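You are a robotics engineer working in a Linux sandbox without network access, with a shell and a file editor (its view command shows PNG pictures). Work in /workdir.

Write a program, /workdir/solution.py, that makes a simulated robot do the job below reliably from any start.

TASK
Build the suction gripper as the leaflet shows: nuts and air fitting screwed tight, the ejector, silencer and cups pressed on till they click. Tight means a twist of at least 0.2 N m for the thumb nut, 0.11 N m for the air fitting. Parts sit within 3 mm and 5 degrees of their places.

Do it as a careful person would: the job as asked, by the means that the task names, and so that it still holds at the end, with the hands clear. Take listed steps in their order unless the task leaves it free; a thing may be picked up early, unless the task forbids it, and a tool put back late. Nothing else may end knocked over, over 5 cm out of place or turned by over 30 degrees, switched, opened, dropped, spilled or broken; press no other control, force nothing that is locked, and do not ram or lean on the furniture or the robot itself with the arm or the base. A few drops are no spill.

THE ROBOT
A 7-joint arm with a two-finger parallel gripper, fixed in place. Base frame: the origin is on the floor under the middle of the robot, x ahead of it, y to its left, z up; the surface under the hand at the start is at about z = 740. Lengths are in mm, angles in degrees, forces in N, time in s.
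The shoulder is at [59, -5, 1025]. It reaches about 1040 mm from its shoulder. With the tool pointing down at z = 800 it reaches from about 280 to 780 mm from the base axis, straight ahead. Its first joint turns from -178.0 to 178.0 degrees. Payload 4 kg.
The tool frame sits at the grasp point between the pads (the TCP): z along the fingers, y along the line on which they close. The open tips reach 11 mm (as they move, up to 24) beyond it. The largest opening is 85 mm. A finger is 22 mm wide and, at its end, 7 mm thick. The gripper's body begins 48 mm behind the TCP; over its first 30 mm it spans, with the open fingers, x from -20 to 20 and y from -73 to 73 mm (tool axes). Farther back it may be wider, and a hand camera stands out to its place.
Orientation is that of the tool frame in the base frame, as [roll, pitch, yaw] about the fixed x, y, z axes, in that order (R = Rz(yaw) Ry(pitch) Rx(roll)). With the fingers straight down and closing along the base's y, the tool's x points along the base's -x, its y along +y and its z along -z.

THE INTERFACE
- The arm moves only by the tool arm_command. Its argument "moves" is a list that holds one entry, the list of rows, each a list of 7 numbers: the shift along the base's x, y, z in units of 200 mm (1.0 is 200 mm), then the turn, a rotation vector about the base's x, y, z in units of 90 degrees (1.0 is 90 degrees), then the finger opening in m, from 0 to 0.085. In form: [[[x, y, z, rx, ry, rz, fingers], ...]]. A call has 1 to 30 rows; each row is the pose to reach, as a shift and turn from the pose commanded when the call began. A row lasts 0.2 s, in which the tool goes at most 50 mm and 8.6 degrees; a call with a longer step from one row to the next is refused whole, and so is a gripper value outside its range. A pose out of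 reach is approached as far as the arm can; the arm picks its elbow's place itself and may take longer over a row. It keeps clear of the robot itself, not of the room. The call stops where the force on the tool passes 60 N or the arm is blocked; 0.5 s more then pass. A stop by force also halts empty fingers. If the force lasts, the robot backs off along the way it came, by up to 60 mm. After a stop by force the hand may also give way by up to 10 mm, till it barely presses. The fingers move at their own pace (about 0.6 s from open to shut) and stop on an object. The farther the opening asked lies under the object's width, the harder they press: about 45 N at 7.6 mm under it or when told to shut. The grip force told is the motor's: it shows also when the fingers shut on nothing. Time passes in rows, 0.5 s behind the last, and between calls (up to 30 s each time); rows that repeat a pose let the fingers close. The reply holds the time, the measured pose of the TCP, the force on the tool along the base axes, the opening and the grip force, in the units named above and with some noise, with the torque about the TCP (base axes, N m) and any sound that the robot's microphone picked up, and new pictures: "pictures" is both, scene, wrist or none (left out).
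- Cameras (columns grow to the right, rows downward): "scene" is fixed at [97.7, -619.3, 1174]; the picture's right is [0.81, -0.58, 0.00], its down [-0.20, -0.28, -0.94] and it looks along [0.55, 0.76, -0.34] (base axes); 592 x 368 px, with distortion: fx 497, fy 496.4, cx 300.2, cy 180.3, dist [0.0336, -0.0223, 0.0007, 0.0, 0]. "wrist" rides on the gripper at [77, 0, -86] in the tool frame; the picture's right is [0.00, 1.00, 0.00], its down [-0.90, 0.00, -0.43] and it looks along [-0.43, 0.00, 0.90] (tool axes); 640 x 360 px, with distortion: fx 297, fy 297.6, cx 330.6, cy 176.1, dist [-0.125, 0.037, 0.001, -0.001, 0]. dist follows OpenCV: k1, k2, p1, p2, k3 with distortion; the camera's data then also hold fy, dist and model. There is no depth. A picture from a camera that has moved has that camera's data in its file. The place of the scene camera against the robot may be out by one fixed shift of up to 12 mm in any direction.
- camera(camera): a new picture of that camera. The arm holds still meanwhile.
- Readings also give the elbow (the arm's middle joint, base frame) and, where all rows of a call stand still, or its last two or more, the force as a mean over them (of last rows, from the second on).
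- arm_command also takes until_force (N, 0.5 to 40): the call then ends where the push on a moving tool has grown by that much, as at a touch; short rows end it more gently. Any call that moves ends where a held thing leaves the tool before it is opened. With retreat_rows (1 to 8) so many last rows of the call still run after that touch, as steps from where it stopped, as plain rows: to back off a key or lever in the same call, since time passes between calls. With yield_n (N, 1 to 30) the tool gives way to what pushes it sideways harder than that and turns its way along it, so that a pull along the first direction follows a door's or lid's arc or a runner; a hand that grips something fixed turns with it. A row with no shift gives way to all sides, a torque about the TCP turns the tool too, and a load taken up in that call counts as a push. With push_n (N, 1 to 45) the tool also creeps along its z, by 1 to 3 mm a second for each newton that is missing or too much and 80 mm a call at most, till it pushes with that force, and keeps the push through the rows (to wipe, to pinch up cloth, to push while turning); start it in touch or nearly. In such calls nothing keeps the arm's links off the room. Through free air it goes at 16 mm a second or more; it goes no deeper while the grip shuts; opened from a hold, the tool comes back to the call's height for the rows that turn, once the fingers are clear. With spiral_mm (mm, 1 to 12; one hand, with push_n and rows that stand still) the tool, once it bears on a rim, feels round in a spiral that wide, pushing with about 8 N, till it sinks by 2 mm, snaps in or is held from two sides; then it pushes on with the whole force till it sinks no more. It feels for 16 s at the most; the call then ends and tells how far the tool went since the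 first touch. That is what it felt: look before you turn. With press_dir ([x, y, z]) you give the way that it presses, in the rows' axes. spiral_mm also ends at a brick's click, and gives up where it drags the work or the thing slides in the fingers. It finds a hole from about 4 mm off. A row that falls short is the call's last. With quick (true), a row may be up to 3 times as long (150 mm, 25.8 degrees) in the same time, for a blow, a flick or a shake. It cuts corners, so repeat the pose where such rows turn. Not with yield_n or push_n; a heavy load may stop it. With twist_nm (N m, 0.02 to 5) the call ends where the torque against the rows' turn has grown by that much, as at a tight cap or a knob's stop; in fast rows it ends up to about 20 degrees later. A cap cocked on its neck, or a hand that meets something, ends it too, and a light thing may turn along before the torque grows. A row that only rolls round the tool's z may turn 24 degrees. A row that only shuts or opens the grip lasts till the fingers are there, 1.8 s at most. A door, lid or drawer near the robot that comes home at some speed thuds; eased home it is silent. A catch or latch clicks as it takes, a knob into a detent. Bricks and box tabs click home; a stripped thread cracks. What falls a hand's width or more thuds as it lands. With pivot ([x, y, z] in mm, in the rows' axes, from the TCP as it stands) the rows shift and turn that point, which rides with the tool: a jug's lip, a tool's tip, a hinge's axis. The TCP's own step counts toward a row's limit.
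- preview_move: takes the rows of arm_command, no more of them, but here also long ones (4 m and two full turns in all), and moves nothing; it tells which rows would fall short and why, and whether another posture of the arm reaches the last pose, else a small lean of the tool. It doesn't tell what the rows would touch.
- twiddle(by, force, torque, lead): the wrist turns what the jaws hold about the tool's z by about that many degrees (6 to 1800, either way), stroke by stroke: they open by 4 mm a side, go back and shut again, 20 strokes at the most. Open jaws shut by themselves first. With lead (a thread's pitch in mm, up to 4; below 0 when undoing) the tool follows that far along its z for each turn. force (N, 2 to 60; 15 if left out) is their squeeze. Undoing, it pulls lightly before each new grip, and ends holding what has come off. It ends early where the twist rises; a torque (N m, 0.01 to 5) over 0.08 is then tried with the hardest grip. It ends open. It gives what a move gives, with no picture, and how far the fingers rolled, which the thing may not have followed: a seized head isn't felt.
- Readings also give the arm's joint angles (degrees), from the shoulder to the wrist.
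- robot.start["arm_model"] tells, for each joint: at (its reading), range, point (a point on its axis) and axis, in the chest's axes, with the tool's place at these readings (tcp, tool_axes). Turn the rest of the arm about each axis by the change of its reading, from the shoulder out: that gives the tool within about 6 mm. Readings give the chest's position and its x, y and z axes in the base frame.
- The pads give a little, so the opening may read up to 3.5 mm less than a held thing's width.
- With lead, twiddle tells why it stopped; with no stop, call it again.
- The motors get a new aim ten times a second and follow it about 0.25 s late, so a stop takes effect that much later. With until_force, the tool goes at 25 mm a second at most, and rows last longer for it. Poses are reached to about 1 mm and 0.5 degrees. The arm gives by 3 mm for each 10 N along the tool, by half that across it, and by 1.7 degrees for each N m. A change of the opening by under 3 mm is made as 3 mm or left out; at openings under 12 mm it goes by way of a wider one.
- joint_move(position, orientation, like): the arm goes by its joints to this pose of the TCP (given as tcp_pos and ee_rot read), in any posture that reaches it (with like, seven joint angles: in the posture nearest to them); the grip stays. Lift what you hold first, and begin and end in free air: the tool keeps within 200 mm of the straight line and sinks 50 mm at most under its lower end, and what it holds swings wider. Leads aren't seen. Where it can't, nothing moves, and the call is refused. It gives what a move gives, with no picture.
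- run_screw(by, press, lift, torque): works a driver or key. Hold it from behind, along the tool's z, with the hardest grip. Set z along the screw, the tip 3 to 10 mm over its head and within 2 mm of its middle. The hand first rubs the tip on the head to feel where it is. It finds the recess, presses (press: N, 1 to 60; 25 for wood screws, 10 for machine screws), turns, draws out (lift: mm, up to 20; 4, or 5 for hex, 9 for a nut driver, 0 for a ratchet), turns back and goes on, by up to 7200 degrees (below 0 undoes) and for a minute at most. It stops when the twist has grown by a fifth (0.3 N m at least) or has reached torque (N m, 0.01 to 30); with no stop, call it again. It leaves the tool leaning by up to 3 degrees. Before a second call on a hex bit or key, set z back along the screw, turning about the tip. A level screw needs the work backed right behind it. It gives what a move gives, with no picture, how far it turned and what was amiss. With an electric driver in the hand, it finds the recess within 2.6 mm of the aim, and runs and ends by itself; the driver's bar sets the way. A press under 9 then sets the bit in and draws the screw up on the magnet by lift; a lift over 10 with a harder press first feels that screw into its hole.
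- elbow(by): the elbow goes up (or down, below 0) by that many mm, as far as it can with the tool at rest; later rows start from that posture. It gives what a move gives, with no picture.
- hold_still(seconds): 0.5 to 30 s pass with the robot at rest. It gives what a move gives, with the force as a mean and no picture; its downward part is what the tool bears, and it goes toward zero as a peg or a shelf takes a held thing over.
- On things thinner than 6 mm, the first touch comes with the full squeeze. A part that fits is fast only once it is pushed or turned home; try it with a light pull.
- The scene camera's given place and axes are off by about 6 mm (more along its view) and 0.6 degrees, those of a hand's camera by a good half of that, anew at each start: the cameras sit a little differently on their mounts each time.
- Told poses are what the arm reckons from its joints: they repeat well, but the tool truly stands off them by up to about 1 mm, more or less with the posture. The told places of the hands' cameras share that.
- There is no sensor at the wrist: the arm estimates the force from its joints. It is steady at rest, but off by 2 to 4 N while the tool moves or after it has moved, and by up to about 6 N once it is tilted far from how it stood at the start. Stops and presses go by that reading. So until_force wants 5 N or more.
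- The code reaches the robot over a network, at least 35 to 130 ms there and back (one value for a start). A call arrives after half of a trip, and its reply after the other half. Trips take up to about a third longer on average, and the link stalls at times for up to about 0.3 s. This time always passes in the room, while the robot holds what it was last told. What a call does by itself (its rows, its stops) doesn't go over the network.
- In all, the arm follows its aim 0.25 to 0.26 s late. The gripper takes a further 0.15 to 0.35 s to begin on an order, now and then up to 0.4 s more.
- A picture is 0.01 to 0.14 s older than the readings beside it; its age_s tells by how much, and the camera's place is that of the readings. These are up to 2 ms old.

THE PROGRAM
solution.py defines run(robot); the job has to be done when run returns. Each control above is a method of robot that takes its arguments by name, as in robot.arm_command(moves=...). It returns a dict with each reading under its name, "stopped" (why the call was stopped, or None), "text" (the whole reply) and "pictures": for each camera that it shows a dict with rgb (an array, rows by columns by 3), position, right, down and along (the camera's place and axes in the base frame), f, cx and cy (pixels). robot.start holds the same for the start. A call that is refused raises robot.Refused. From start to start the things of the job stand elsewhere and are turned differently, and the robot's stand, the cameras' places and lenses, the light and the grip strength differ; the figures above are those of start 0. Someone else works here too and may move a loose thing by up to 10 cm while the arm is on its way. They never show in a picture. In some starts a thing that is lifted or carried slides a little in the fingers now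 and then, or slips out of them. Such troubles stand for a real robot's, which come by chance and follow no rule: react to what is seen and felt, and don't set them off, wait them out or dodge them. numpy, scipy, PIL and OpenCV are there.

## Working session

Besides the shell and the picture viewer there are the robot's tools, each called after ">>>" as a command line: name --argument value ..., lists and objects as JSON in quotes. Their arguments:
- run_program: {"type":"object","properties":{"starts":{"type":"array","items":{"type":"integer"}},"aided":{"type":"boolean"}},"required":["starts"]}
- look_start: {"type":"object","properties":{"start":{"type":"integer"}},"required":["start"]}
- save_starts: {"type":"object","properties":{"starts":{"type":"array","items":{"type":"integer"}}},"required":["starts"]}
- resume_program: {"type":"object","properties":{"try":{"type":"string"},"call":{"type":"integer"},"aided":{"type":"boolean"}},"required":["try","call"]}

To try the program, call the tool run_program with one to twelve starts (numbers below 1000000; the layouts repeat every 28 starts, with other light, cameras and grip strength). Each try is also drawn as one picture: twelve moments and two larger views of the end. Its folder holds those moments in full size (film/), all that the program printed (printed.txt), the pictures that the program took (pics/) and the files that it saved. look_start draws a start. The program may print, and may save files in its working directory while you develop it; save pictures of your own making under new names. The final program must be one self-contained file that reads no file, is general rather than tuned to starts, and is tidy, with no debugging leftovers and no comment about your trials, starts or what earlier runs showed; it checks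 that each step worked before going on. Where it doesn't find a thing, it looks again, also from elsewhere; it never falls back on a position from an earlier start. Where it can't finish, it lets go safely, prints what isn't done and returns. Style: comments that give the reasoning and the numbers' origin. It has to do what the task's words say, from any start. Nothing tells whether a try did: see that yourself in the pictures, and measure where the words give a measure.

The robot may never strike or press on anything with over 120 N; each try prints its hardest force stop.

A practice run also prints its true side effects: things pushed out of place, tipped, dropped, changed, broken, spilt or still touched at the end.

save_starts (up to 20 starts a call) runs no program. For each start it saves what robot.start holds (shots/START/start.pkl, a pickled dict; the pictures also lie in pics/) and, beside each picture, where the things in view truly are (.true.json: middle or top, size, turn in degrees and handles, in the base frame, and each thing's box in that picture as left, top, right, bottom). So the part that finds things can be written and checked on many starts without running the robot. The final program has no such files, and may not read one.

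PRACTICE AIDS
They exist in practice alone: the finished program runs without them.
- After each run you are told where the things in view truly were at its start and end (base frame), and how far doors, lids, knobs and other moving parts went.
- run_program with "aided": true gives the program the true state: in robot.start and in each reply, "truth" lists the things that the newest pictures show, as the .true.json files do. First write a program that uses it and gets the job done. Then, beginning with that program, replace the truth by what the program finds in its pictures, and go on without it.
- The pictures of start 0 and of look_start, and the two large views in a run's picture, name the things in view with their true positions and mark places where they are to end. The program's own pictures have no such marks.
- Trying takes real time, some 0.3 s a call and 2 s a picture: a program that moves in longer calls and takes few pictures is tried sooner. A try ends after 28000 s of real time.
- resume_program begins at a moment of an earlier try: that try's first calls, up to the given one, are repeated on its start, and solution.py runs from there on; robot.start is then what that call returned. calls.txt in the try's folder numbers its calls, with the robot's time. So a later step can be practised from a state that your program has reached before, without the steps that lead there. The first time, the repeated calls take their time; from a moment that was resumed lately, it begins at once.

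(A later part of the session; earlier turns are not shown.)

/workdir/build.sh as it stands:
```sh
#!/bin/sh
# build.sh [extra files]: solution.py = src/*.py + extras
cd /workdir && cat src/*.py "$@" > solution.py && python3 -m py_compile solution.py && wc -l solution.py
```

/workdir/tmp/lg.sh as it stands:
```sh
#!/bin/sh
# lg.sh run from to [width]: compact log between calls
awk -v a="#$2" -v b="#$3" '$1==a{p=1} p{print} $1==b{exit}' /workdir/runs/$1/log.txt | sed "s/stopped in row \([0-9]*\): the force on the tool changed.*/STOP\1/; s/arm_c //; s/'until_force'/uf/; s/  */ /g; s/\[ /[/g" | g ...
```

>>> run_program --starts '[20,21,22,23,24,25,26,27,71,96,46,64]'

```text
start 20: the program ran to its end; ended at 1486 s after 388 calls; force stops 0; side effects: none; picture: runs/020_start20/film.png
truly, at the start (base frame, mm): gripper manifold middle [644.0, 14.0, 778.0], turned -93.0 degrees; bronze filter middle [659.0, 328.0, 757.0], turned -95.0 degrees; cup stem middle [608.0, 365.0, 767.0], turned 174.0 degrees; bronze filter middle [676.0, 290.0, 757.0], turned 68.0 degrees; cup stem middle [514.0, 226.0, 779.0], turned 155.0 degrees; bronze filter middle [451.0, 229.0, 757.0], turned 143.0 degrees; cup stem middle [497.0, 307.0, 779.0], turned -34.0 degrees; bronze filter middle [541.0, 314.0, 757.0], turned 29.0 degrees; cup stem middle [446.0, 296.0, 779.0], turned 147.0 degrees; clamp plate middle [472.0, 18.0, 770.0], turned 65.0 degrees; thumb nut middle [641.0, 236.0, 757.0], turned -172.0 degrees; thumb nut middle [404.0, 180.0, 757.0], turned 98.0 degrees; air fitting middle [686.0, -145.0, 761.0], turned 113.0 degrees; ejector cartridge middle [707.0, -228.0, 761.0], turned 73.0 degrees; silencer middle [503.0, -213.0, 761.0], turned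 -13.0 degrees; suction cup middle [376.0, -150.0, 755.0], turned -77.0 degrees
truly, at the end (base frame, mm): gripper manifold middle [645.0, 14.0, 778.0], turned -94.0 degrees; cup stem middle [647.0, -19.0, 807.0], turned 170.0 degrees; cup stem middle [596.0, -15.0, 807.0], turned 154.0 degrees; cup stem middle [600.0, 49.0, 807.0], turned -58.0 degrees; cup stem middle [652.0, 45.0, 807.0], turned 146.0 degrees; clamp plate middle [624.0, 15.0, 804.0], turned 86.0 degrees; thumb nut middle [629.0, 93.0, 805.0], turned 163.0 degrees; thumb nut middle [619.0, -63.0, 805.0], turned 74.0 degrees; air fitting middle [684.0, -29.0, 796.0], turned 163.0 degrees; ejector cartridge middle [689.0, 51.0, 794.0], turned 25.0 degrees; silencer middle [690.0, 51.0, 827.0], turned 20.0 degrees; suction cup middle [600.0, 49.0, 842.0], turned 12.0 degrees; suction cup middle [596.0, -15.0, 842.0], turned -127.0 degrees; suction cup middle [647.0, -19.0, 842.0], turned -154.0 degrees; suction cup middle [652.0, 45.0, 842.0], turned -46.0 degrees; suction gripper kit board middle [558.0, 30.0, 749.0], turned -90.0 degrees
The suction gripper is built.
seats 17 real 2079 #29  hold what they should

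start 21: the program ran to its end; ended at 1751 s after 485 calls; force stops 0; side effects: none; picture: runs/020_start21/film.png
truly, at the start (base frame, mm): gripper manifold middle [604.0, 180.0, 778.0], turned -90.0 degrees; bronze filter middle [720.0, 384.0, 757.0], turned 141.0 degrees; cup stem middle [508.0, 397.0, 779.0], turned -10.0 degrees; bronze filter middle [673.0, 449.0, 757.0], turned 66.0 degrees; cup stem middle [482.0, 469.0, 779.0], turned 71.0 degrees; bronze filter middle [731.0, 471.0, 748.0], turned 91.0 degrees; cup stem middle [380.0, 157.0, 769.0], turned 93.0 degrees; bronze filter middle [706.0, 225.0, 757.0], turned -8.0 degrees; cup stem middle [652.0, 396.0, 779.0], turned -134.0 degrees; clamp plate middle [456.0, 144.0, 770.0], turned 89.0 degrees; thumb nut middle [618.0, 489.0, 757.0], turned -116.0 degrees; thumb nut middle [424.0, 393.0, 757.0], turned -77.0 degrees; air fitting middle [738.0, -98.0, 751.0], turned 83.0 degrees; ejector cartridge middle [484.0, -28.0, 761.0], turned 12.0 degrees; silencer middle [430.0, -61.0, 761.0], turned 160.0 degrees; suction cup middle [711.0, 129.0, 765.0], turned 166.0 degrees
truly, at the end (base frame, mm): gripper manifold middle [605.0, 180.0, 778.0], turned -91.0 degrees; cup stem middle [610.0, 213.0, 807.0], turned -12.0 degrees; cup stem middle [609.0, 149.0, 807.0], turned 70.0 degrees; cup stem middle [559.0, 214.0, 807.0], turned 92.0 degrees; cup stem middle [557.0, 150.0, 807.0], turned -120.0 degrees; clamp plate middle [584.0, 182.0, 804.0], turned -91.0 degrees; thumb nut middle [582.0, 103.0, 805.0], turned -138.0 degrees; thumb nut middle [585.0, 259.0, 805.0], turned -105.0 degrees; air fitting middle [646.0, 140.0, 796.0], turned 140.0 degrees; ejector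 cartridge middle [647.0, 220.0, 793.0], turned 4.0 degrees; silencer middle [647.0, 220.0, 827.0], turned 127.0 degrees; suction cup middle [557.0, 150.0, 842.0], turned 31.0 degrees; suction cup middle [609.0, 149.0, 842.0], turned 141.0 degrees; suction cup middle [610.0, 213.0, 842.0], turned 22.0 degrees; suction cup middle [559.0, 214.0, 842.0], turned 67.0 degrees; suction gripper kit board middle [558.0, 180.0, 749.0], turned -90.0 degrees
The suction gripper is built.
seats 17 real 2432 #161 does not find its seat; #180  hold what they should; #204  hold what they should

start 22: the program ran to its end; ended at 1568 s after 442 calls; force stops 0; side effects: none; picture: runs/020_start22/film.png
truly, at the start (base frame, mm): gripper manifold middle [654.0, 180.0, 778.0], turned -90.0 degrees; bronze filter middle [753.0, 417.0, 757.0], turned 178.0 degrees; cup stem middle [771.0, 138.0, 779.0], turned 105.0 degrees; bronze filter middle [763.0, 187.0, 757.0], turned 80.0 degrees; cup stem middle [511.0, 410.0, 779.0], turned -78.0 degrees; bronze filter middle [553.0, 261.0, 757.0], turned -15.0 degrees; cup stem middle [561.0, 98.0, 779.0], turned 101.0 degrees; bronze filter middle [659.0, 439.0, 757.0], turned -156.0 degrees; cup stem middle [430.0, 323.0, 769.0], turned -86.0 degrees; clamp plate middle [493.0, 180.0, 770.0], turned -90.0 degrees; thumb nut middle [780.0, 474.0, 752.0], turned -112.0 degrees; thumb nut middle [600.0, 481.0, 757.0], turned 10.0 degrees; air fitting middle [451.0, 5.0, 761.0], turned 45.0 degrees; ejector cartridge middle [691.0, 15.0, 761.0], turned -37.0 degrees; silencer middle [729.0, -68.0, 761.0], turned -16.0 degrees; suction cup middle [624.0, -103.0, 765.0], turned -23.0 degrees
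truly, at the end (base frame, mm): gripper manifold middle [654.0, 180.0, 778.0], turned -90.0 degrees; cup stem middle [607.0, 149.0, 807.0], turned 118.0 degrees; cup stem middle [607.0, 213.0, 807.0], turned -78.0 degrees; cup stem middle [659.0, 213.0, 807.0], turned 100.0 degrees; cup stem middle [658.0, 149.0, 807.0], turned -87.0 degrees; clamp plate middle [633.0, 181.0, 804.0], turned -90.0 degrees; thumb nut middle [632.0, 103.0, 805.0], turned 158.0 degrees; thumb nut middle [633.0, 259.0, 805.0], turned -19.0 degrees; air fitting middle [696.0, 140.0, 796.0], turned 144.0 degrees; ejector cartridge middle [696.0, 220.0, 794.0], turned 154.0 degrees; silencer middle [696.0, 220.0, 827.0], turned -173.0 degrees; suction cup middle [607.0, 213.0, 842.0], turned 22.0 degrees; suction cup middle [658.0, 149.0, 842.0], turned -164.0 degrees; suction cup middle [607.0, 149.0, 842.0], turned 73.0 degrees; suction cup middle [659.0, 213.0, 842.0], turned -72.0 degrees; suction gripper kit board middle [608.0, 180.0, 749.0], turned -90.0 degrees
The suction gripper is built.
seats 17 real 2260 #94  hold what they should; #196 s now the measured one; #243 s now the measured one

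start 23: the program ran to its end; ended at 1690 s after 470 calls; force stops 0; side effects: none; picture: runs/020_start23/film.png
truly, at the start (base frame, mm): gripper manifold middle [654.0, 80.0, 778.0], turned -90.0 degrees; bronze filter middle [614.0, 285.0, 757.0], turned -155.0 degrees; cup stem middle [639.0, 367.0, 779.0], turned -69.0 degrees; bronze filter middle [563.0, 266.0, 757.0], turned 23.0 degrees; cup stem middle [554.0, 108.0, 779.0], turned -130.0 degrees; bronze filter middle [708.0, 363.0, 757.0], turned -38.0 degrees; cup stem middle [750.0, 259.0, 779.0], turned 84.0 degrees; bronze filter middle [427.0, 310.0, 747.0], turned -113.0 degrees; cup stem middle [465.0, 237.0, 779.0], turned -34.0 degrees; clamp plate middle [471.0, 89.0, 770.0], turned -87.0 degrees; thumb nut middle [673.0, 309.0, 757.0], turned 90.0 degrees; thumb nut middle [549.0, 163.0, 757.0], turned -39.0 degrees; air fitting middle [664.0, -207.0, 761.0], turned 136.0 degrees; ejector cartridge middle [749.0, 133.0, 761.0], turned -163.0 degrees; silencer middle [840.0, -210.0, 752.0], turned 166.0 degrees; suction cup middle [597.0, -194.0, 765.0], turned 103.0 degrees
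truly, at the end (base frame, mm): gripper manifold middle [655.0, 80.0, 778.0], turned -91.0 degrees; cup stem middle [608.0, 113.0, 807.0], turned -69.0 degrees; cup stem middle [659.0, 48.0, 807.0], turned -131.0 degrees; cup stem middle [607.0, 49.0, 807.0], turned 84.0 degrees; cup stem middle [660.0, 112.0, 807.0], turned -34.0 degrees; clamp plate middle [634.0, 81.0, 804.0], turned 89.0 degrees; thumb nut middle [635.0, 158.0, 805.0], turned 71.0 degrees; thumb nut middle [633.0, 2.0, 805.0], turned -63.0 degrees; air fitting middle [696.0, 40.0, 796.0], turned 126.0 degrees; ejector cartridge middle [697.0, 120.0, 793.0], turned -26.0 degrees; silencer middle [697.0, 120.0, 827.0], turned -145.0 degrees; suction cup middle [659.0, 48.0, 842.0], turned 119.0 degrees; suction cup middle [607.0, 49.0, 842.0], turned 10.0 degrees; suction cup middle [660.0, 112.0, 842.0], turned 17.0 degrees; suction cup middle [608.0, 113.0, 842.0], turned 157.0 degrees; suction gripper kit board middle [608.0, 80.0, 749.0], turned -90.0 degrees
The suction gripper is built.
seats 17 real 2300 #179 s now the measured one; #408  hold what they should

start 24: the program ran to its end; ended at 1445 s after 383 calls; force stops 0; side effects: none; picture: runs/020_start24/film.png
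truly, at the start (base frame, mm): gripper manifold middle [610.0, 88.0, 778.0], turned -162.0 degrees; bronze filter middle [623.0, 324.0, 757.0], turned 144.0 degrees; cup stem middle [449.0, 366.0, 779.0], turned -163.0 degrees; bronze filter middle [375.0, 100.0, 747.0], turned 20.0 degrees; cup stem middle [510.0, 455.0, 749.0], turned -178.0 degrees; bronze filter middle [405.0, 214.0, 757.0], turned -115.0 degrees; cup stem middle [664.0, 304.0, 779.0], turned -67.0 degrees; bronze filter middle [550.0, 336.0, 757.0], turned 92.0 degrees; cup stem middle [493.0, 344.0, 779.0], turned 71.0 degrees; clamp plate middle [443.0, 80.0, 770.0], turned -90.0 degrees; thumb nut middle [418.0, 295.0, 757.0], turned -96.0 degrees; thumb nut middle [611.0, 400.0, 749.0], turned -65.0 degrees; air fitting middle [422.0, -105.0, 761.0], turned 88.0 degrees; ejector cartridge middle [532.0, -208.0, 761.0], turned -11.0 degrees; silencer middle [681.0, -210.0, 761.0], turned -58.0 degrees; suction cup middle [654.0, -57.0, 765.0], turned 10.0 degrees
truly, at the end (base frame, mm): gripper manifold middle [611.0, 89.0, 778.0], turned -163.0 degrees; cup stem middle [567.0, 124.0, 807.0], turned -156.0 degrees; cup stem middle [628.0, 143.0, 807.0], turned -68.0 degrees; cup stem middle [643.0, 93.0, 807.0], turned 70.0 degrees; clamp plate middle [605.0, 109.0, 804.0], turned 16.0 degrees; thumb nut middle [680.0, 132.0, 805.0], turned -120.0 degrees; thumb nut middle [530.0, 86.0, 805.0], turned -90.0 degrees; air fitting middle [585.0, 37.0, 796.0], turned 71.0 degrees; ejector cartridge middle [662.0, 60.0, 793.0], turned -48.0 degrees; silencer middle [662.0, 60.0, 827.0], turned -54.0 degrees; suction cup middle [582.0, 75.0, 842.0], turned -6.0 degrees; suction cup middle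 [643.0, 93.0, 842.0], turned 38.0 degrees; suction cup middle [628.0, 143.0, 842.0], turned -21.0 degrees; suction cup middle [567.0, 124.0, 842.0], turned 152.0 degrees; suction gripper kit board middle [558.0, 80.0, 749.0], turned -90.0 degrees
The suction gripper is built.
seats 17 real 2108

start 25: the program ran to its end; ended at 1868 s after 514 calls; force stops 0; side effects: none; picture: runs/020_start25/film.png
truly, at the start (base frame, mm): gripper manifold middle [604.0, -20.0, 778.0], turned -90.0 degrees; bronze filter middle [448.0, 270.0, 757.0], turned 103.0 degrees; cup stem middle [700.0, 71.0, 779.0], turned 70.0 degrees; bronze filter middle [702.0, 251.0, 757.0], turned -90.0 degrees; cup stem middle [551.0, 173.0, 779.0], turned 150.0 degrees; bronze filter middle [644.0, 304.0, 748.0], turned 163.0 degrees; cup stem middle [704.0, -69.0, 779.0], turned 157.0 degrees; bronze filter middle [431.0, 221.0, 757.0], turned 72.0 degrees; cup stem middle [616.0, 220.0, 779.0], turned 6.0 degrees; clamp plate middle [443.0, -20.0, 770.0], turned -90.0 degrees; thumb nut middle [673.0, 171.0, 757.0], turned -173.0 degrees; thumb nut middle [496.0, 228.0, 757.0], turned 173.0 degrees; air fitting middle [743.0, -140.0, 751.0], turned -151.0 degrees; ejector cartridge middle [428.0, -264.0, 761.0], turned 68.0 degrees; silencer middle [451.0, -147.0, 761.0], turned 66.0 degrees; suction cup middle [602.0, -269.0, 765.0], turned 24.0 degrees
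truly, at the end (base frame, mm): gripper manifold middle [605.0, -20.0, 778.0], turned -92.0 degrees; cup stem middle [609.0, -52.0, 807.0], turned 67.0 degrees; cup stem middle [611.0, 12.0, 807.0], turned 148.0 degrees; cup stem middle [557.0, -50.0, 807.0], turned -163.0 degrees; cup stem middle [559.0, 14.0, 807.0], turned 11.0 degrees; clamp plate middle [584.0, -19.0, 804.0], turned 88.0 degrees; thumb nut middle [586.0, 59.0, 805.0], turned 163.0 degrees; thumb nut middle [582.0, -97.0, 805.0], turned 150.0 degrees; air fitting middle [646.0, -61.0, 796.0], turned -165.0 degrees; ejector cartridge middle [648.0, 19.0, 793.0], turned 41.0 degrees; silencer middle [648.0, 19.0, 827.0], turned 137.0 degrees; suction cup middle [611.0, 12.0, 842.0], turned 160.0 degrees; suction cup middle [557.0, -50.0, 842.0], turned -123.0 degrees; suction cup middle [609.0, -52.0, 842.0], turned -75.0 degrees; suction cup middle [559.0, 14.0, 842.0], turned 57.0 degrees; suction gripper kit board middle [558.0, -20.0, 749.0], turned -90.0 degrees
The suction gripper is built.
seats 17 real 2419 #133 s now the measured one; #149  hold what they should; #244 not where it should be; #392  hold what they should

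start 26: the program ran to its end; ended at 1563 s after 415 calls; force stops 0; side effects: none; picture: runs/020_start26/film.png
truly, at the start (base frame, mm): gripper manifold middle [604.0, 30.0, 778.0], turned -90.0 degrees; bronze filter middle [717.0, 7.0, 757.0], turned -160.0 degrees; cup stem middle [697.0, 63.0, 779.0], turned 11.0 degrees; bronze filter middle [509.0, 255.0, 757.0], turned 4.0 degrees; cup stem middle [720.0, 114.0, 779.0], turned 105.0 degrees; bronze filter middle [398.0, 289.0, 757.0], turned 109.0 degrees; cup stem middle [694.0, -38.0, 779.0], turned -93.0 degrees; bronze filter middle [631.0, 207.0, 757.0], turned 66.0 degrees; cup stem middle [639.0, 259.0, 779.0], turned -15.0 degrees; clamp plate middle [437.0, 54.0, 770.0], turned 70.0 degrees; thumb nut middle [467.0, 292.0, 757.0], turned 77.0 degrees; thumb nut middle [559.0, 308.0, 757.0], turned -163.0 degrees; air fitting middle [648.0, -98.0, 761.0], turned -39.0 degrees; ejector cartridge middle [441.0, -163.0, 761.0], turned -102.0 degrees; silencer middle [561.0, -242.0, 761.0], turned -26.0 degrees; suction cup middle [532.0, -191.0, 765.0], turned -92.0 degrees
truly, at the end (base frame, mm): gripper manifold middle [605.0, 26.0, 778.0], turned -94.0 degrees; cup stem middle [560.0, 61.0, 807.0], turned -15.0 degrees; cup stem middle [608.0, -6.0, 807.0], turned 100.0 degrees; cup stem middle [556.0, -2.0, 807.0], turned -85.0 degrees; cup stem middle [612.0, 58.0, 807.0], turned -20.0 degrees; clamp plate middle [584.0, 28.0, 804.0], turned 86.0 degrees; thumb nut middle [590.0, 105.0, 805.0], turned 51.0 degrees; thumb nut middle [578.0, -50.0, 805.0], turned 172.0 degrees; air fitting middle [644.0, -17.0, 796.0], turned -18.0 degrees; ejector cartridge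 middle [650.0, 63.0, 793.0], turned -4.0 degrees; silencer middle [650.0, 63.0, 827.0], turned -173.0 degrees; suction cup middle [608.0, -6.0, 842.0], turned -77.0 degrees; suction cup middle [612.0, 58.0, 842.0], turned 24.0 degrees; suction cup middle [560.0, 61.0, 842.0], turned -50.0 degrees; suction cup middle [556.0, -2.0, 842.0], turned -149.0 degrees; suction gripper kit board middle [558.0, 30.0, 749.0], turned -90.0 degrees
The suction gripper is built.
seats 17 real 2266 #79 the hand met something; #172 not where it should be

start 27: the program ran to its end; ended at 1596 s after 430 calls; force stops 0; side effects: none; picture: runs/020_start27/film.png
truly, at the start (base frame, mm): gripper manifold middle [702.0, 48.0, 778.0], turned -90.0 degrees; bronze filter middle [787.0, -15.0, 757.0], turned -80.0 degrees; cup stem middle [493.0, 216.0, 779.0], turned 148.0 degrees; bronze filter middle [607.0, 98.0, 757.0], turned 76.0 degrees; cup stem middle [629.0, 223.0, 779.0], turned -84.0 degrees; bronze filter middle [648.0, 259.0, 757.0], turned 1.0 degrees; cup stem middle [542.0, 313.0, 779.0], turned -10.0 degrees; bronze filter middle [707.0, 315.0, 757.0], turned 121.0 degrees; cup stem middle [579.0, 249.0, 779.0], turned -40.0 degrees; clamp plate middle [541.0, 48.0, 770.0], turned -90.0 degrees; thumb nut middle [811.0, 341.0, 757.0], turned 95.0 degrees; thumb nut middle [776.0, 257.0, 757.0], turned 3.0 degrees; air fitting middle [643.0, -154.0, 761.0], turned 29.0 degrees; ejector cartridge middle [582.0, -198.0, 761.0], turned -5.0 degrees; silencer middle [475.0, -94.0, 751.0], turned 128.0 degrees; suction cup middle [650.0, -239.0, 765.0], turned 140.0 degrees
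truly, at the end (base frame, mm): gripper manifold middle [703.0, 48.0, 778.0], turned -91.0 degrees; cup stem middle [655.0, 16.0, 807.0], turned 147.0 degrees; cup stem middle [708.0, 80.0, 807.0], turned -85.0 degrees; cup stem middle [656.0, 80.0, 807.0], turned -11.0 degrees; cup stem middle [707.0, 16.0, 807.0], turned -41.0 degrees; clamp plate middle [681.0, 48.0, 804.0], turned -91.0 degrees; thumb nut middle [681.0, -30.0, 805.0], turned 88.0 degrees; thumb nut middle [682.0, 126.0, 805.0], turned -20.0 degrees; air fitting middle [744.0, 7.0, 796.0], turned 115.0 degrees; ejector cartridge middle [745.0, 87.0, 794.0], turned -148.0 degrees; silencer middle [745.0, 87.0, 827.0], turned 167.0 degrees; suction cup middle [708.0, 80.0, 842.0], turned -100.0 degrees; suction cup middle [655.0, 16.0, 842.0], turned 84.0 degrees; suction cup middle [707.0, 16.0, 842.0], turned 123.0 degrees; suction cup middle [656.0, 80.0, 842.0], turned -16.0 degrees; suction gripper kit board middle [656.0, 48.0, 749.0], turned -90.0 degrees
The suction gripper is built.
seats 17 real 2219 #218 s now the measured one; #280 s now the measured one

start 71: the program ran to its end; ended at 1510 s after 412 calls; force stops 0; side effects: none; picture: runs/020_start71/film.png
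truly, at the start (base frame, mm): gripper manifold middle [719.0, 98.0, 778.0], turned 171.0 degrees; bronze filter middle [727.0, 234.0, 757.0], turned 176.0 degrees; cup stem middle [498.0, 303.0, 779.0], turned 70.0 degrees; bronze filter middle [795.0, 209.0, 757.0], turned -54.0 degrees; cup stem middle [538.0, 252.0, 779.0], turned 52.0 degrees; bronze filter middle [689.0, 223.0, 757.0], turned 116.0 degrees; cup stem middle [795.0, 419.0, 779.0], turned 31.0 degrees; bronze filter middle [451.0, 365.0, 748.0], turned 63.0 degrees; cup stem middle [506.0, 434.0, 779.0], turned 152.0 degrees; clamp plate middle [543.0, 130.0, 770.0], turned -90.0 degrees; thumb nut middle [710.0, 392.0, 757.0], turned 38.0 degrees; thumb nut middle [569.0, 413.0, 757.0], turned -124.0 degrees; air fitting middle [611.0, -17.0, 761.0], turned -59.0 degrees; ejector cartridge middle [472.0, -11.0, 754.0], turned -138.0 degrees; silencer middle [637.0, -92.0, 762.0], turned 176.0 degrees; suction cup middle [879.0, -163.0, 755.0], turned -176.0 degrees
truly, at the end (base frame, mm): gripper manifold middle [676.0, 114.0, 778.0], turned 146.0 degrees; cup stem middle [647.0, 128.0, 807.0], turned 44.0 degrees; cup stem middle [700.0, 92.0, 807.0], turned 26.0 degrees; cup stem middle [675.0, 171.0, 807.0], turned -8.0 degrees; cup stem middle [729.0, 136.0, 807.0], turned 128.0 degrees; clamp plate middle [687.0, 132.0, 804.0], turned -34.0 degrees; thumb nut middle [623.0, 175.0, 805.0], turned 15.0 degrees; thumb nut middle [753.0, 89.0, 805.0], turned -148.0 degrees; air fitting middle [620.0, 101.0, 796.0], turned -98.0 degrees; ejector cartridge middle [686.0, 57.0, 794.0], turned 62.0 degrees; silencer middle [686.0, 57.0, 827.0], turned 86.0 degrees; suction cup middle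 [675.0, 171.0, 842.0], turned -155.0 degrees; suction cup middle [700.0, 92.0, 842.0], turned 13.0 degrees; suction cup middle [647.0, 128.0, 842.0], turned -72.0 degrees; suction cup middle [729.0, 136.0, 842.0], turned -14.0 degrees; suction gripper kit board middle [658.0, 130.0, 749.0], turned -90.0 degrees
The suction gripper is built.
seats 17 real 2247

start 96: the program ran to its end; ended at 1679 s after 468 calls; force stops 0; side effects: none; picture: runs/020_start96/film.png
truly, at the start (base frame, mm): gripper manifold middle [554.0, 130.0, 778.0], turned -90.0 degrees; bronze filter middle [660.0, 388.0, 757.0], turned 175.0 degrees; cup stem middle [530.0, 4.0, 779.0], turned 147.0 degrees; bronze filter middle [563.0, 452.0, 748.0], turned -180.0 degrees; cup stem middle [346.0, 409.0, 779.0], turned -10.0 degrees; bronze filter middle [420.0, 452.0, 747.0], turned -48.0 degrees; cup stem middle [497.0, 494.0, 749.0], turned 22.0 degrees; bronze filter middle [329.0, 307.0, 748.0], turned -90.0 degrees; cup stem middle [472.0, 335.0, 779.0], turned -6.0 degrees; clamp plate middle [393.0, 130.0, 770.0], turned -90.0 degrees; thumb nut middle [569.0, 363.0, 757.0], turned 104.0 degrees; thumb nut middle [662.0, 307.0, 757.0], turned 159.0 degrees; air fitting middle [466.0, 125.0, 761.0], turned 51.0 degrees; ejector cartridge middle [663.0, 133.0, 761.0], turned 138.0 degrees; silencer middle [310.0, -10.0, 752.0], turned -150.0 degrees; suction cup middle [384.0, -62.0, 765.0], turned -52.0 degrees
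truly, at the end (base frame, mm): gripper manifold middle [555.0, 130.0, 778.0], turned -91.0 degrees; cup stem middle [560.0, 162.0, 807.0], turned 162.0 degrees; cup stem middle [508.0, 163.0, 807.0], turned -11.0 degrees; cup stem middle [507.0, 99.0, 807.0], turned -3.0 degrees; clamp plate middle [534.0, 131.0, 804.0], turned 88.0 degrees; thumb nut middle [535.0, 209.0, 805.0], turned 85.0 degrees; thumb nut middle [532.0, 53.0, 805.0], turned 137.0 degrees; air fitting middle [596.0, 89.0, 796.0], turned -40.0 degrees; ejector cartridge middle [598.0, 169.0, 793.0], turned 169.0 degrees; silencer middle [598.0, 169.0, 827.0], turned -87.0 degrees; suction cup middle [559.0, 98.0, 842.0], turned -22.0 degrees; suction cup middle [508.0, 163.0, 842.0], turned -175.0 degrees; suction cup middle [507.0, 99.0, 842.0], turned -143.0 degrees; suction cup middle [560.0, 162.0, 842.0], turned -176.0 degrees; suction gripper kit board middle [508.0, 130.0, 749.0], turned -90.0 degrees; suction gripper leaflet middle [837.0, 127.0, 873.0], turned -80.0 degrees
The suction gripper is built.
seats 17 real 2291 #43  hold what they should; #199 the hand met something

start 46: the program ran to its end; ended at 1730 s after 499 calls; force stops 0; side effects: none; picture: runs/020_start46/film.png
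truly, at the start (base frame, mm): gripper manifold middle [654.0, 30.0, 778.0], turned -90.0 degrees; bronze filter middle [689.0, 228.0, 757.0], turned -137.0 degrees; cup stem middle [459.0, 327.0, 779.0], turned -67.0 degrees; bronze filter middle [561.0, -8.0, 757.0], turned -180.0 degrees; cup stem middle [639.0, 261.0, 779.0], turned -178.0 degrees; bronze filter middle [428.0, 64.0, 747.0], turned 141.0 degrees; cup stem middle [747.0, 283.0, 779.0], turned -74.0 degrees; bronze filter middle [605.0, 302.0, 757.0], turned 39.0 degrees; cup stem middle [757.0, 19.0, 779.0], turned 87.0 degrees; clamp plate middle [493.0, 30.0, 770.0], turned -90.0 degrees; thumb nut middle [562.0, 350.0, 749.0], turned 92.0 degrees; thumb nut middle [506.0, 291.0, 757.0], turned -170.0 degrees; air fitting middle [575.0, -275.0, 761.0], turned 70.0 degrees; ejector cartridge middle [587.0, -221.0, 761.0], turned 66.0 degrees; silencer middle [649.0, -239.0, 761.0], turned -9.0 degrees; suction cup middle [513.0, -144.0, 765.0], turned 144.0 degrees
truly, at the end (base frame, mm): gripper manifold middle [655.0, 30.0, 778.0], turned -91.0 degrees; cup stem middle [608.0, 63.0, 807.0], turned -70.0 degrees; cup stem middle [660.0, 62.0, 807.0], turned -179.0 degrees; cup stem middle [659.0, -1.0, 807.0], turned -75.0 degrees; cup stem middle [607.0, -1.0, 807.0], turned 86.0 degrees; clamp plate middle [634.0, 32.0, 804.0], turned -91.0 degrees; thumb nut middle [633.0, -47.0, 805.0], turned 56.0 degrees; thumb nut middle [635.0, 109.0, 805.0], turned 168.0 degrees; air fitting middle [696.0, -10.0, 796.0], turned -178.0 degrees; ejector cartridge middle [698.0, 70.0, 794.0], turned 15.0 degrees; silencer middle [698.0, 70.0, 827.0], turned -20.0 degrees; suction cup middle [607.0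, -1.0, 842.0], turned -176.0 degrees; suction cup middle [608.0, 63.0, 842.0], turned -33.0 degrees; suction cup middle [660.0, 62.0, 842.0], turned -83.0 degrees; suction cup middle [659.0, -1.0, 842.0], turned -76.0 degrees; suction gripper kit board middle [608.0, 30.0, 749.0], turned -90.0 degrees
The suction gripper is built.
seats 17 real 2407 #153 does not find its seat

start 64: the program ran to its end; ended at 1489 s after 398 calls; force stops 0; side effects: none; picture: runs/020_start64/film.png
truly, at the start (base frame, mm): gripper manifold middle [600.0, 152.0, 778.0], turned 1.0 degrees; bronze filter middle [481.0, 315.0, 757.0], turned 97.0 degrees; cup stem middle [385.0, 390.0, 769.0], turned -6.0 degrees; bronze filter middle [661.0, 294.0, 757.0], turned 54.0 degrees; cup stem middle [540.0, 416.0, 779.0], turned 91.0 degrees; bronze filter middle [441.0, 535.0, 747.0], turned -115.0 degrees; cup stem middle [712.0, 295.0, 779.0], turned -83.0 degrees; bronze filter middle [705.0, 394.0, 757.0], turned -36.0 degrees; cup stem middle [558.0, 465.0, 779.0], turned -72.0 degrees; clamp plate middle [444.0, 190.0, 770.0], turned -91.0 degrees; thumb nut middle [662.0, 490.0, 757.0], turned -43.0 degrees; thumb nut middle [594.0, 292.0, 757.0], turned -29.0 degrees; air fitting middle [609.0, 39.0, 761.0], turned 3.0 degrees; ejector cartridge middle [706.0, -17.0, 761.0], turned 73.0 degrees; silencer middle [545.0, 275.0, 761.0], turned 100.0 degrees; suction cup middle [613.0, -99.0, 765.0], turned -138.0 degrees
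truly, at the end (base frame, mm): gripper manifold middle [601.0, 153.0, 778.0], turned 1.0 degrees; cup stem middle [569.0, 157.0, 807.0], turned -6.0 degrees; cup stem middle [633.0, 158.0, 807.0], turned 91.0 degrees; cup stem middle [634.0, 106.0, 807.0], turned -83.0 degrees; cup stem middle [570.0, 105.0, 807.0], turned -72.0 degrees; clamp plate middle [602.0, 131.0, 804.0], turned -179.0 degrees; thumb nut middle [680.0, 133.0, 805.0], turned -65.0 degrees; thumb nut middle [524.0, 130.0, 805.0], turned -52.0 degrees; air fitting middle [641.0, 195.0, 796.0], turned 125.0 degrees; ejector cartridge middle [561.0, 194.0, 793.0], turned -33.0 degrees; silencer middle [561.0, 194.0, 827.0], turned 146.0 degrees; suction cup middle [633.0, 158.0, 842.0], turned -107.0 degrees; suction cup middle [569.0, 157.0, 842.0], turned -29.0 degrees; suction cup middle [570.0, 105.0, 842.0], turned 74.0 degrees; suction cup middle [634.0, 106.0, 842.0], turned -1.0 degrees; suction gripper kit board middle [559.0, 187.0, 749.0], turned -91.0 degrees
The suction gripper is built.
seats 17 real 2280 #81  hold what they should
```

```bash
cd /workdir && ./build.sh && cp solution.py tmp/good_020.py && cp -r src tmp/src_020; tmp/lg.sh 020_start25 236 262 170; echo; tmp/lg.sh 020_start26 166 176 170
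```

```text
1902 solution.py
 #236 t678.4 17 [387.8 -91.6 875.7] F [0.7 0. 0.5] w85.3 g0.1 PIC 
 #237 t680.9 8 [396.3 60.6 875.9] F [-0.7 -0.7 0.2] w85.3 g0.1 PIC 
 slab [92 38] 2 [443.2 -20.1 764.8] yaw90.01 tilt0.3 share0.91
> grip_handle
 #238 t685.9 15 [443.2 -20. 813. ] F [-0.6 1.7 -0.4] w26.1 g0.1 
 #239 t687.5 5 {uf: 9} [443.5 -19.4 798.6] F [-1.1 2.7 0.5] w26.1 g0.1 
 #240 t689.1 5 {uf: 8} [443.1 -20.2 793.2] F [-1.7 2.6 1.3] w26.1 g0.0 
 #241 t690.3 1 [443.4 -20.2 793.3] F [-2.1 2.4 1.2] w11.9 g33.2 
#242 t691.7 4 [443.1 -20.1 808.4] F [-1.7 1.4 -1.9] w11.9 g33.9 
> lay_plate
 #243 t697.5 23 [570.7 -20.4 885.4] F [-0.3 0.5 -1. ] w11.9 g33.0 
 #244 t699.5 7 [582.9 -19.9 880.6] F [0.1 0.8 -1.8] w11.9 g32.8 PIC 
 slab [92 38] 1 [582.9 -22. 851.9] yaw-90.18 tilt0.1 share0.19
 !! lay_plate Mishap('the plate or the manifold is not where it should be')
#245 t700.7 3 [582.6 -19.8 888. ] F [0.1 0.7 -2.7] w11.9 g33.1 
#246 t706.0 23 [455.5 -19.8 828.6] F [0.4 0.8 -0.6] w11.9 g32.3 
#247 t707.6 5 [443.5 -20.2 818.4] F [0.2 0.6 -0.6] w11.9 g32.5 
#248 t710.5 12 {uf: 7} [443.1 -19.9 797.8] F [-0.3 0. -0.5] w11.9 g32.9 STOP11
PRINT Mishap: the plate or the manifold is not where it should be
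=== STEP 12 clear_up
> recover
 #249 t711.9 4 [443.2 -19.9 798. ] F [-0.1 0.1 -0.5] w11.9 g32.5 
 #250 t713.0 1 [443.3 -19.9 798.1] F [-0.1 0.1 0.7] w26.4 g0.1 
 #251 t714.2 3 [443.3 -20.5 827.8] F [-1.7 0.6 0.1] w26.4 g0.1 
< recover [443.2 -19.9 760.1]
> find_plate
 #252 t717.8 14 [387.4 -91. 880.7] F [0.2 1. -0.5] w85.3 g0.1 PIC 
 #253 t720.2 8 [395.8 61.6 879.9] F [-1.1 1.3 1.2] w85.3 g0.1 PIC 
 slab [92 38] 2 [443.4 -19.6 764.8] yaw90.06 tilt0.5 share0.93
> audit
 #254 t723.2 11 [548.2 -116. 966.5] F [-0.4 1.1 0.3] w85.3 g0.1 PIC 
 #255 t725.8 9 [715.6 -22. 946.1] F [-0.3 0.5 0.6] w85.3 g0.1 PIC 
 #256 t728.4 9 [556.7 83.8 966.2] F [-1.3 1.5 -0.3] w85.3 g0.0 PIC 
 slab [95. 63.1] 3 [604.2 -19.9 788.1] yaw-90.01 tilt0.0 share0.90
 found 3s | gone
 [cup 0.00] [cup nan] [cup 0.00] [cup 0.00] [cup nan] [cup 0.00] [cup 0.00] [cup 0.00] [cup 0.00] [cup 0.00] [cup 0.00] [cup 0.00] [sile 0.08] [sile 0.05] [sile 0.00] [ej
 #257 t734.3 12 [385.9 -146.3 1006.7] F [-0.9 0.9 0.2] w85.3 g0.1 PIC 
 #258 t737.0 9 [609.2 -26.7 979.4] F [0.1 1.8 -0.5] w85.3 g0.1 PIC 
 #259 t740.0 11 [401.2 116.7 1005.2] F [1. 0.7 0.7] w85.3 g0.1 PIC 
 found 2s | gone
=== STEP 13 fit_plate
> find_plate
 #260 t745.2 10 [387.8 -91.5 876.4] F [-0.3 1.9 -0.3] w85.3 g0.0 PIC 
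 #261 t747.6 8 [396. 61.6 875.4] F [1. 0.7 0.8] w85.3 g0.1 PIC 
 slab [92 38] 2 [443.4 -19.5 764.5] yaw90.11 tilt0.3 share0.92
> grip_handle
 #262 t752.4 14 [443.5 -19.6 812.4] F [-0.1 2.9 0.8] w26.4 g0.1 

 #166 t482.2 8 [373.5 121.7 869.3] F [0.6 1.3 0.4] w85.2 g0.1 PIC 
 slab [92 38] 2 [436.1 54.2 764.2] yaw-109.69 tilt0.2 share0.93
> grip_handle
 #167 t485.9 9 [436.3 54. 812.8] F [2.2 1.5 0.3] w26.0 g0.1 
 #168 t487.5 5 {uf: 9} [435.9 54.4 798.5] F [1.4 -0.1 1.6] w26.0 g0.2 
 #169 t489.0 5 {uf: 8} [436.1 54.1 792.3] F [0.4 2.3 1.5] w26.0 g0.0 
 #170 t490.2 1 [436.2 54.1 792.4] F [0.7 2.1 1.7] w12.0 g29.9 
#171 t491.6 4 [436. 53.7 807.3] F [0. 0.3 -1.4] w12.0 g29.8 
> lay_plate
 #172 t495.0 12 [581.6 30.6 879.6] F [2. 1.3 -0.4] w12.0 g29.6 PIC 
 slab [92 38] 1 [581.6 31.6 851.3] yaw-89.92 tilt1.3 share0.20
 !! lay_plate Mishap('the plate or the manifold is not where it should be')
#173 t496.2 3 [582. 30.8 887.2] F [-0.5 1.1 -1.6] w12.0 g30.4 
#174 t497.8 elbow {'by': 300} [581.9 30.7 887.4] F [0.3 1.3 0.5] w12.0 g29.7 {'out of reach, approached as far as the arm can': 'row 1'} 
#175 t500.1 8 [436.1 54. 817.5] F [1.7 0.4 -0.9] w12.0 g29.2 
#176 t502.9 12 {uf: 7} [436.4 54. 798.1] F [0.9 1.4 -0.8] w12.0 g29.8 STOP11
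```

View /workdir/runs/020_start25/film.png

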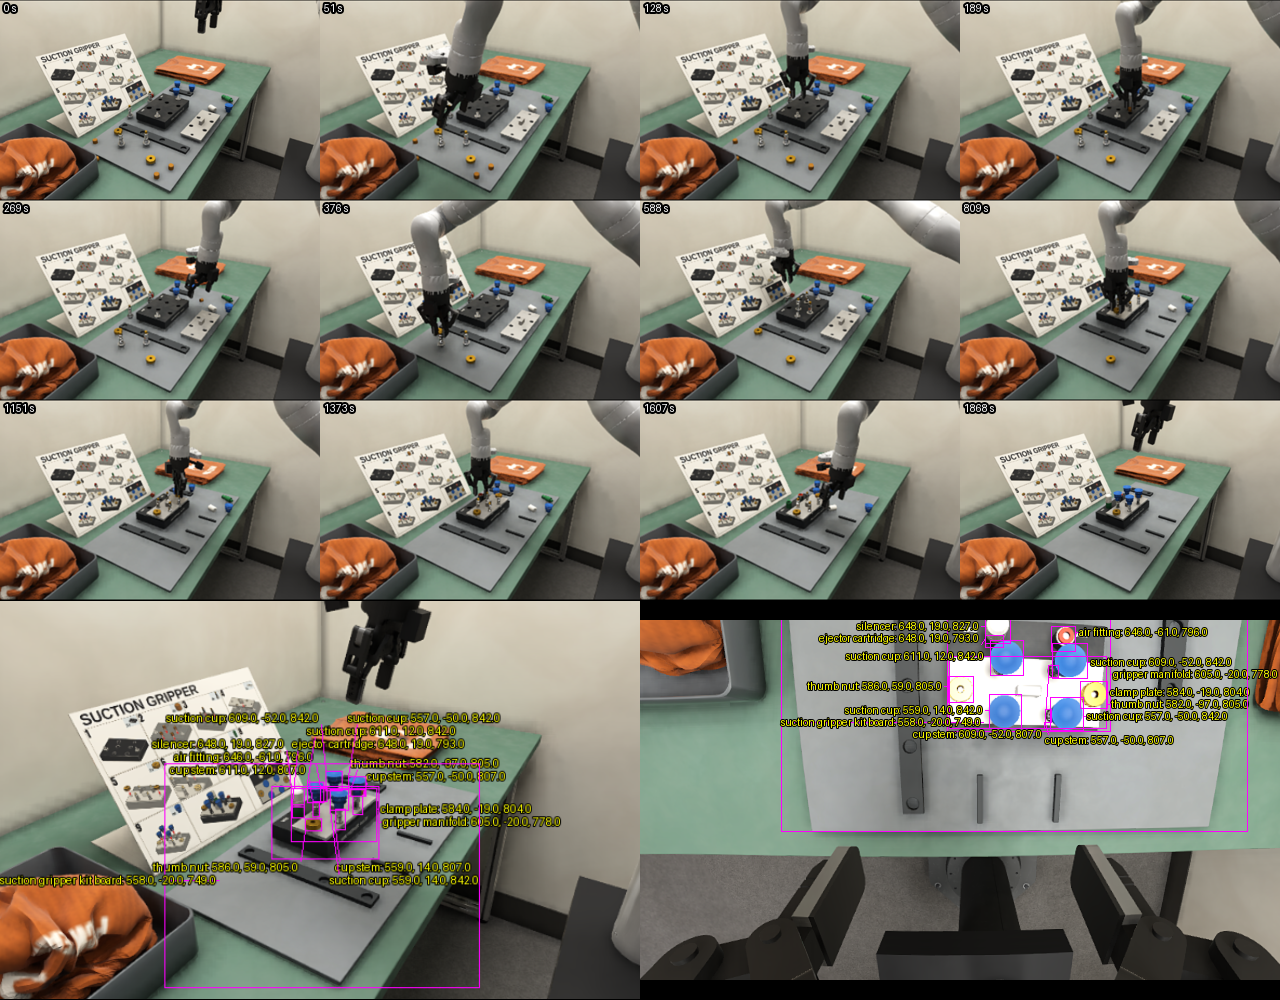

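```bash
cd /workdir && tmp/lg.sh 020_start21 150 184 150 | grep -v "PIC $" ; echo; tmp/lg.sh 020_start21 196 206 150| grep -v "PIC $"
```

```text
 [stem 1.00]=== STEP 8 fit stem (32, -47.5)
> fetch stem 0.00
 > choose stem ()
 < plan_grasp <G0 [652. 395.6 798.2] lean0 yaw-75 w12/25 c2.8 d0.0>
 < choose <stem [652. 395.6 778.9] ax[0 0 100] s0.45>
 found 3s <stem [652. 396. 778.9] ax[0 0 100] s0.50> | gone stem
 < plan_grasp <G0 [652. 396. 798.2] lean0 yaw-75 w12/25 c2.8 d0.0>
 > in_the_way <stem [652. 396. 778.9] ax[0 0 100] s0.50> <G0 [652. 396. 798.2] lean0 yaw-75 w12/25 c2.8 d0.0>
 #154 t444.0 19 [652.2 395.9 817.9] F [2.3 -0.6 0.9] w24.8 g0.0 
 #155 t445.6 5 {uf: 9} [652.5 395.9 803.9] F [1.8 -0.4 1.6] w24.8 g0.1 
 #156 t447.3 5 {uf: 8} [652.2 396. 798.3] F [0.4 0.1 1.3] w24.8 g0.1 
 #157 t448.5 1 [652.3 396. 798.5] F [0.6 -0.1 1.1] w12.7 g37.7 
 #158 t449.7 3 [652.2 395.7 810.2] F [2. -0.7 -0.2] w12.7 g37.7 
> hover stem (32, -47.5)
 slab [95. 63.1] 1 [604.4 180.2 787.9] yaw-90.03 tilt0.0 share0.66
< hover ([556.9 148.2 836.3],.)
> enter [556.9 148.2 836.3] (7,12) 6 True
 #160 t455.2 2 [556.8 148.4 847.7] F [1.1 0.3 4.2] w12.7 g37.3 
 #161 t456.8 21 {uf: 6} [556.8 148.3 847.8] F [1.1 -0.5 2.2] w12.7 g37.5 STOP5
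 !! enter Mishap('the part does not find its seat')
PRINT Mishap: the part does not find its seat
=== STEP 9 clear_up
> recover
 #162 t458.2 4 [556.9 148.3 847.8] F [1. -0.7 2. ] w12.7 g37.5 
 #163 t460.0 6 [556.8 148.3 871.9] F [0.6 -0.2 0.5] w12.7 g37.4 
 > put_down 20
 < plan_put_down <G0 [502.4 416. 798.3] lean0 yaw-60 w12/36 c1.6 d0.0>
 #164 t464.2 15 [501.8 416.4 828. ] F [1.1 -0.4 1.4] w12.7 g37.7 
 #165 t469.8 25 {uf: 6} [502.5 416.3 798.2] F [-0.6 -2.2 7.2] w12.7 g38.3 
 #166 t471.5 1 [502.4 416.3 798.2] F [1. -0.7 0.9] w35.6 g0.0 
 #167 t472.7 3 [502.6 416. 824.1] F [1.9 0.3 0.6] w35.6 g0.1 
 < put_down [502.5 416.3 778.8]
< recover [502.5 416.3 778.8]
> audit
 slab [95. 63.1] 3 [604.4 180.1 787.9] yaw-89.99 tilt0.0 share0.82
 found 6s <cup [711.6 128.8 764.9] ax[0 0 100] s0.39> | gone cup
 [cup 0.00] [cup nan] [cup 0.00] [cup 0.00] [cup 0.00] [cup 0.00] [cup 0.00] [cup 0.00] [cup 0.00] [cup 0.00] [cup 0.00] [cup 0.00] [sile 0.30] [sile 
 found 2s <thumb nut [424.2 393.4 756.9] ax[0 0 100] s0.26> <stem [502.5 416.5 778.9] ax[0 0 100] s0.35> | gone thumb nut stem
=== STEP 10 fit filter (32, -47.5)
> fetch filter 0.00
 > choose filter ()
 < plan_grasp <G0 [557.4 147.9 818.1] lean0 yaw-45 w16/29 c0.0 d0.0>
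 < choose <filter [557.4 147.9 794.9] ax[0 0 100] s0.33>
 found 2s <filter [557.2 148.3 794.9] ax[0 0 100] s0.38> | gone filter
 < plan_grasp <G0 [557.2 148.3 818.1] lean0 yaw-45 w16/29 c0.0 d0.0>
 > in_the_way <filter [557.2 148.3 794.9] ax[0 0 100] s0.38> <G0 [557.2 148.3 818.1] lean0 yaw-45 w16/29 c0.0 d0.0>
 #177 t514.9 13 [557.9 147.9 837.9] F [1. 0. 1.] w29.2 g0.1 
 #178 t516.5 5 {uf: 9} [556.9 148.6 824.1] F [1.2 -0.3 1.2] w29.2 g0.0 
 #179 t518.1 5 {uf: 8} [557.7 148.5 817.7] F [-0.3 -0.3 1.9] w29.2 g0.0 
 #180 t519.5 1 [559.2 147.6 823.1] F [-0.3 -0.8 5. ] w0.0 g27.5 
 !! take Mishap('the fingers do not hold what they should')
 > recover
 #181 t520.9 4 [559.2 147.7 823.1] F [0.9 -1.1 9.5] w0.0 g27.5 
 #182 t522.6 1 [559.3 147.8 822.6] F [0.2 0.5 1.4] w28.9 g0.0 
 #183 t523.8 3 [557.6 148.3 848.1] F [1. -0.5 0.8] w28.9 g0.0 
 < recover [559.2 147.7 759.9]

 #196 t558.3 4 [536.8 17.8 810.8] F [0. 0.1 0. ] w28.1 g0.1 
 < put_down [538.8 19.8 758.9]
 #197 t561.2 elbow {'by': 300} [537.1 17.6 810.8] F [-0.7 0.3 0.3] w28.1 g0.2 {'out of reach, approached as far as the arm can': 'row 1'} 
 found 2s <filter [538.6 19.6 757.2] ax[25 12 96] s0.30> | gone filter
 < plan_grasp <G1 [543.7 22.1 776.9] lean4 yaw27 w16/29 c13.3 d0.9>
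 > in_the_way <filter [538.6 19.6 757.2] ax[25 12 96] s0.30> <G1 [543.7 22.1 776.9] lean4 yaw27 w16/29 c13.3 d0.9>
 #201 t574.5 9 [543.7 22.3 797.2] F [1.6 0.1 1.4] w29.2 g0.0 
 #202 t576.1 5 {uf: 9} [543.7 22.2 782.9] F [1.6 0.1 2.2] w29.2 g0.0 
 #203 t578.0 6 {uf: 8} [544.2 22.5 776.4] F [0.6 -0.3 1.8] w29.2 g0.0 
 #204 t579.2 1 [543.2 22.1 777. ] F [0.9 -0.6 2.4] w19.2 g38.2 
 !! take Mishap('the fingers do not hold what they should')
 > recover
 #205 t580.6 4 [543.5 22. 777. ] F [0.9 -0.3 1.9] w19.2 g38.3 
 #206 t582.2 1 [543.5 22.1 777. ] F [0.9 -0.3 1.8] w28.9 g0.1 
```

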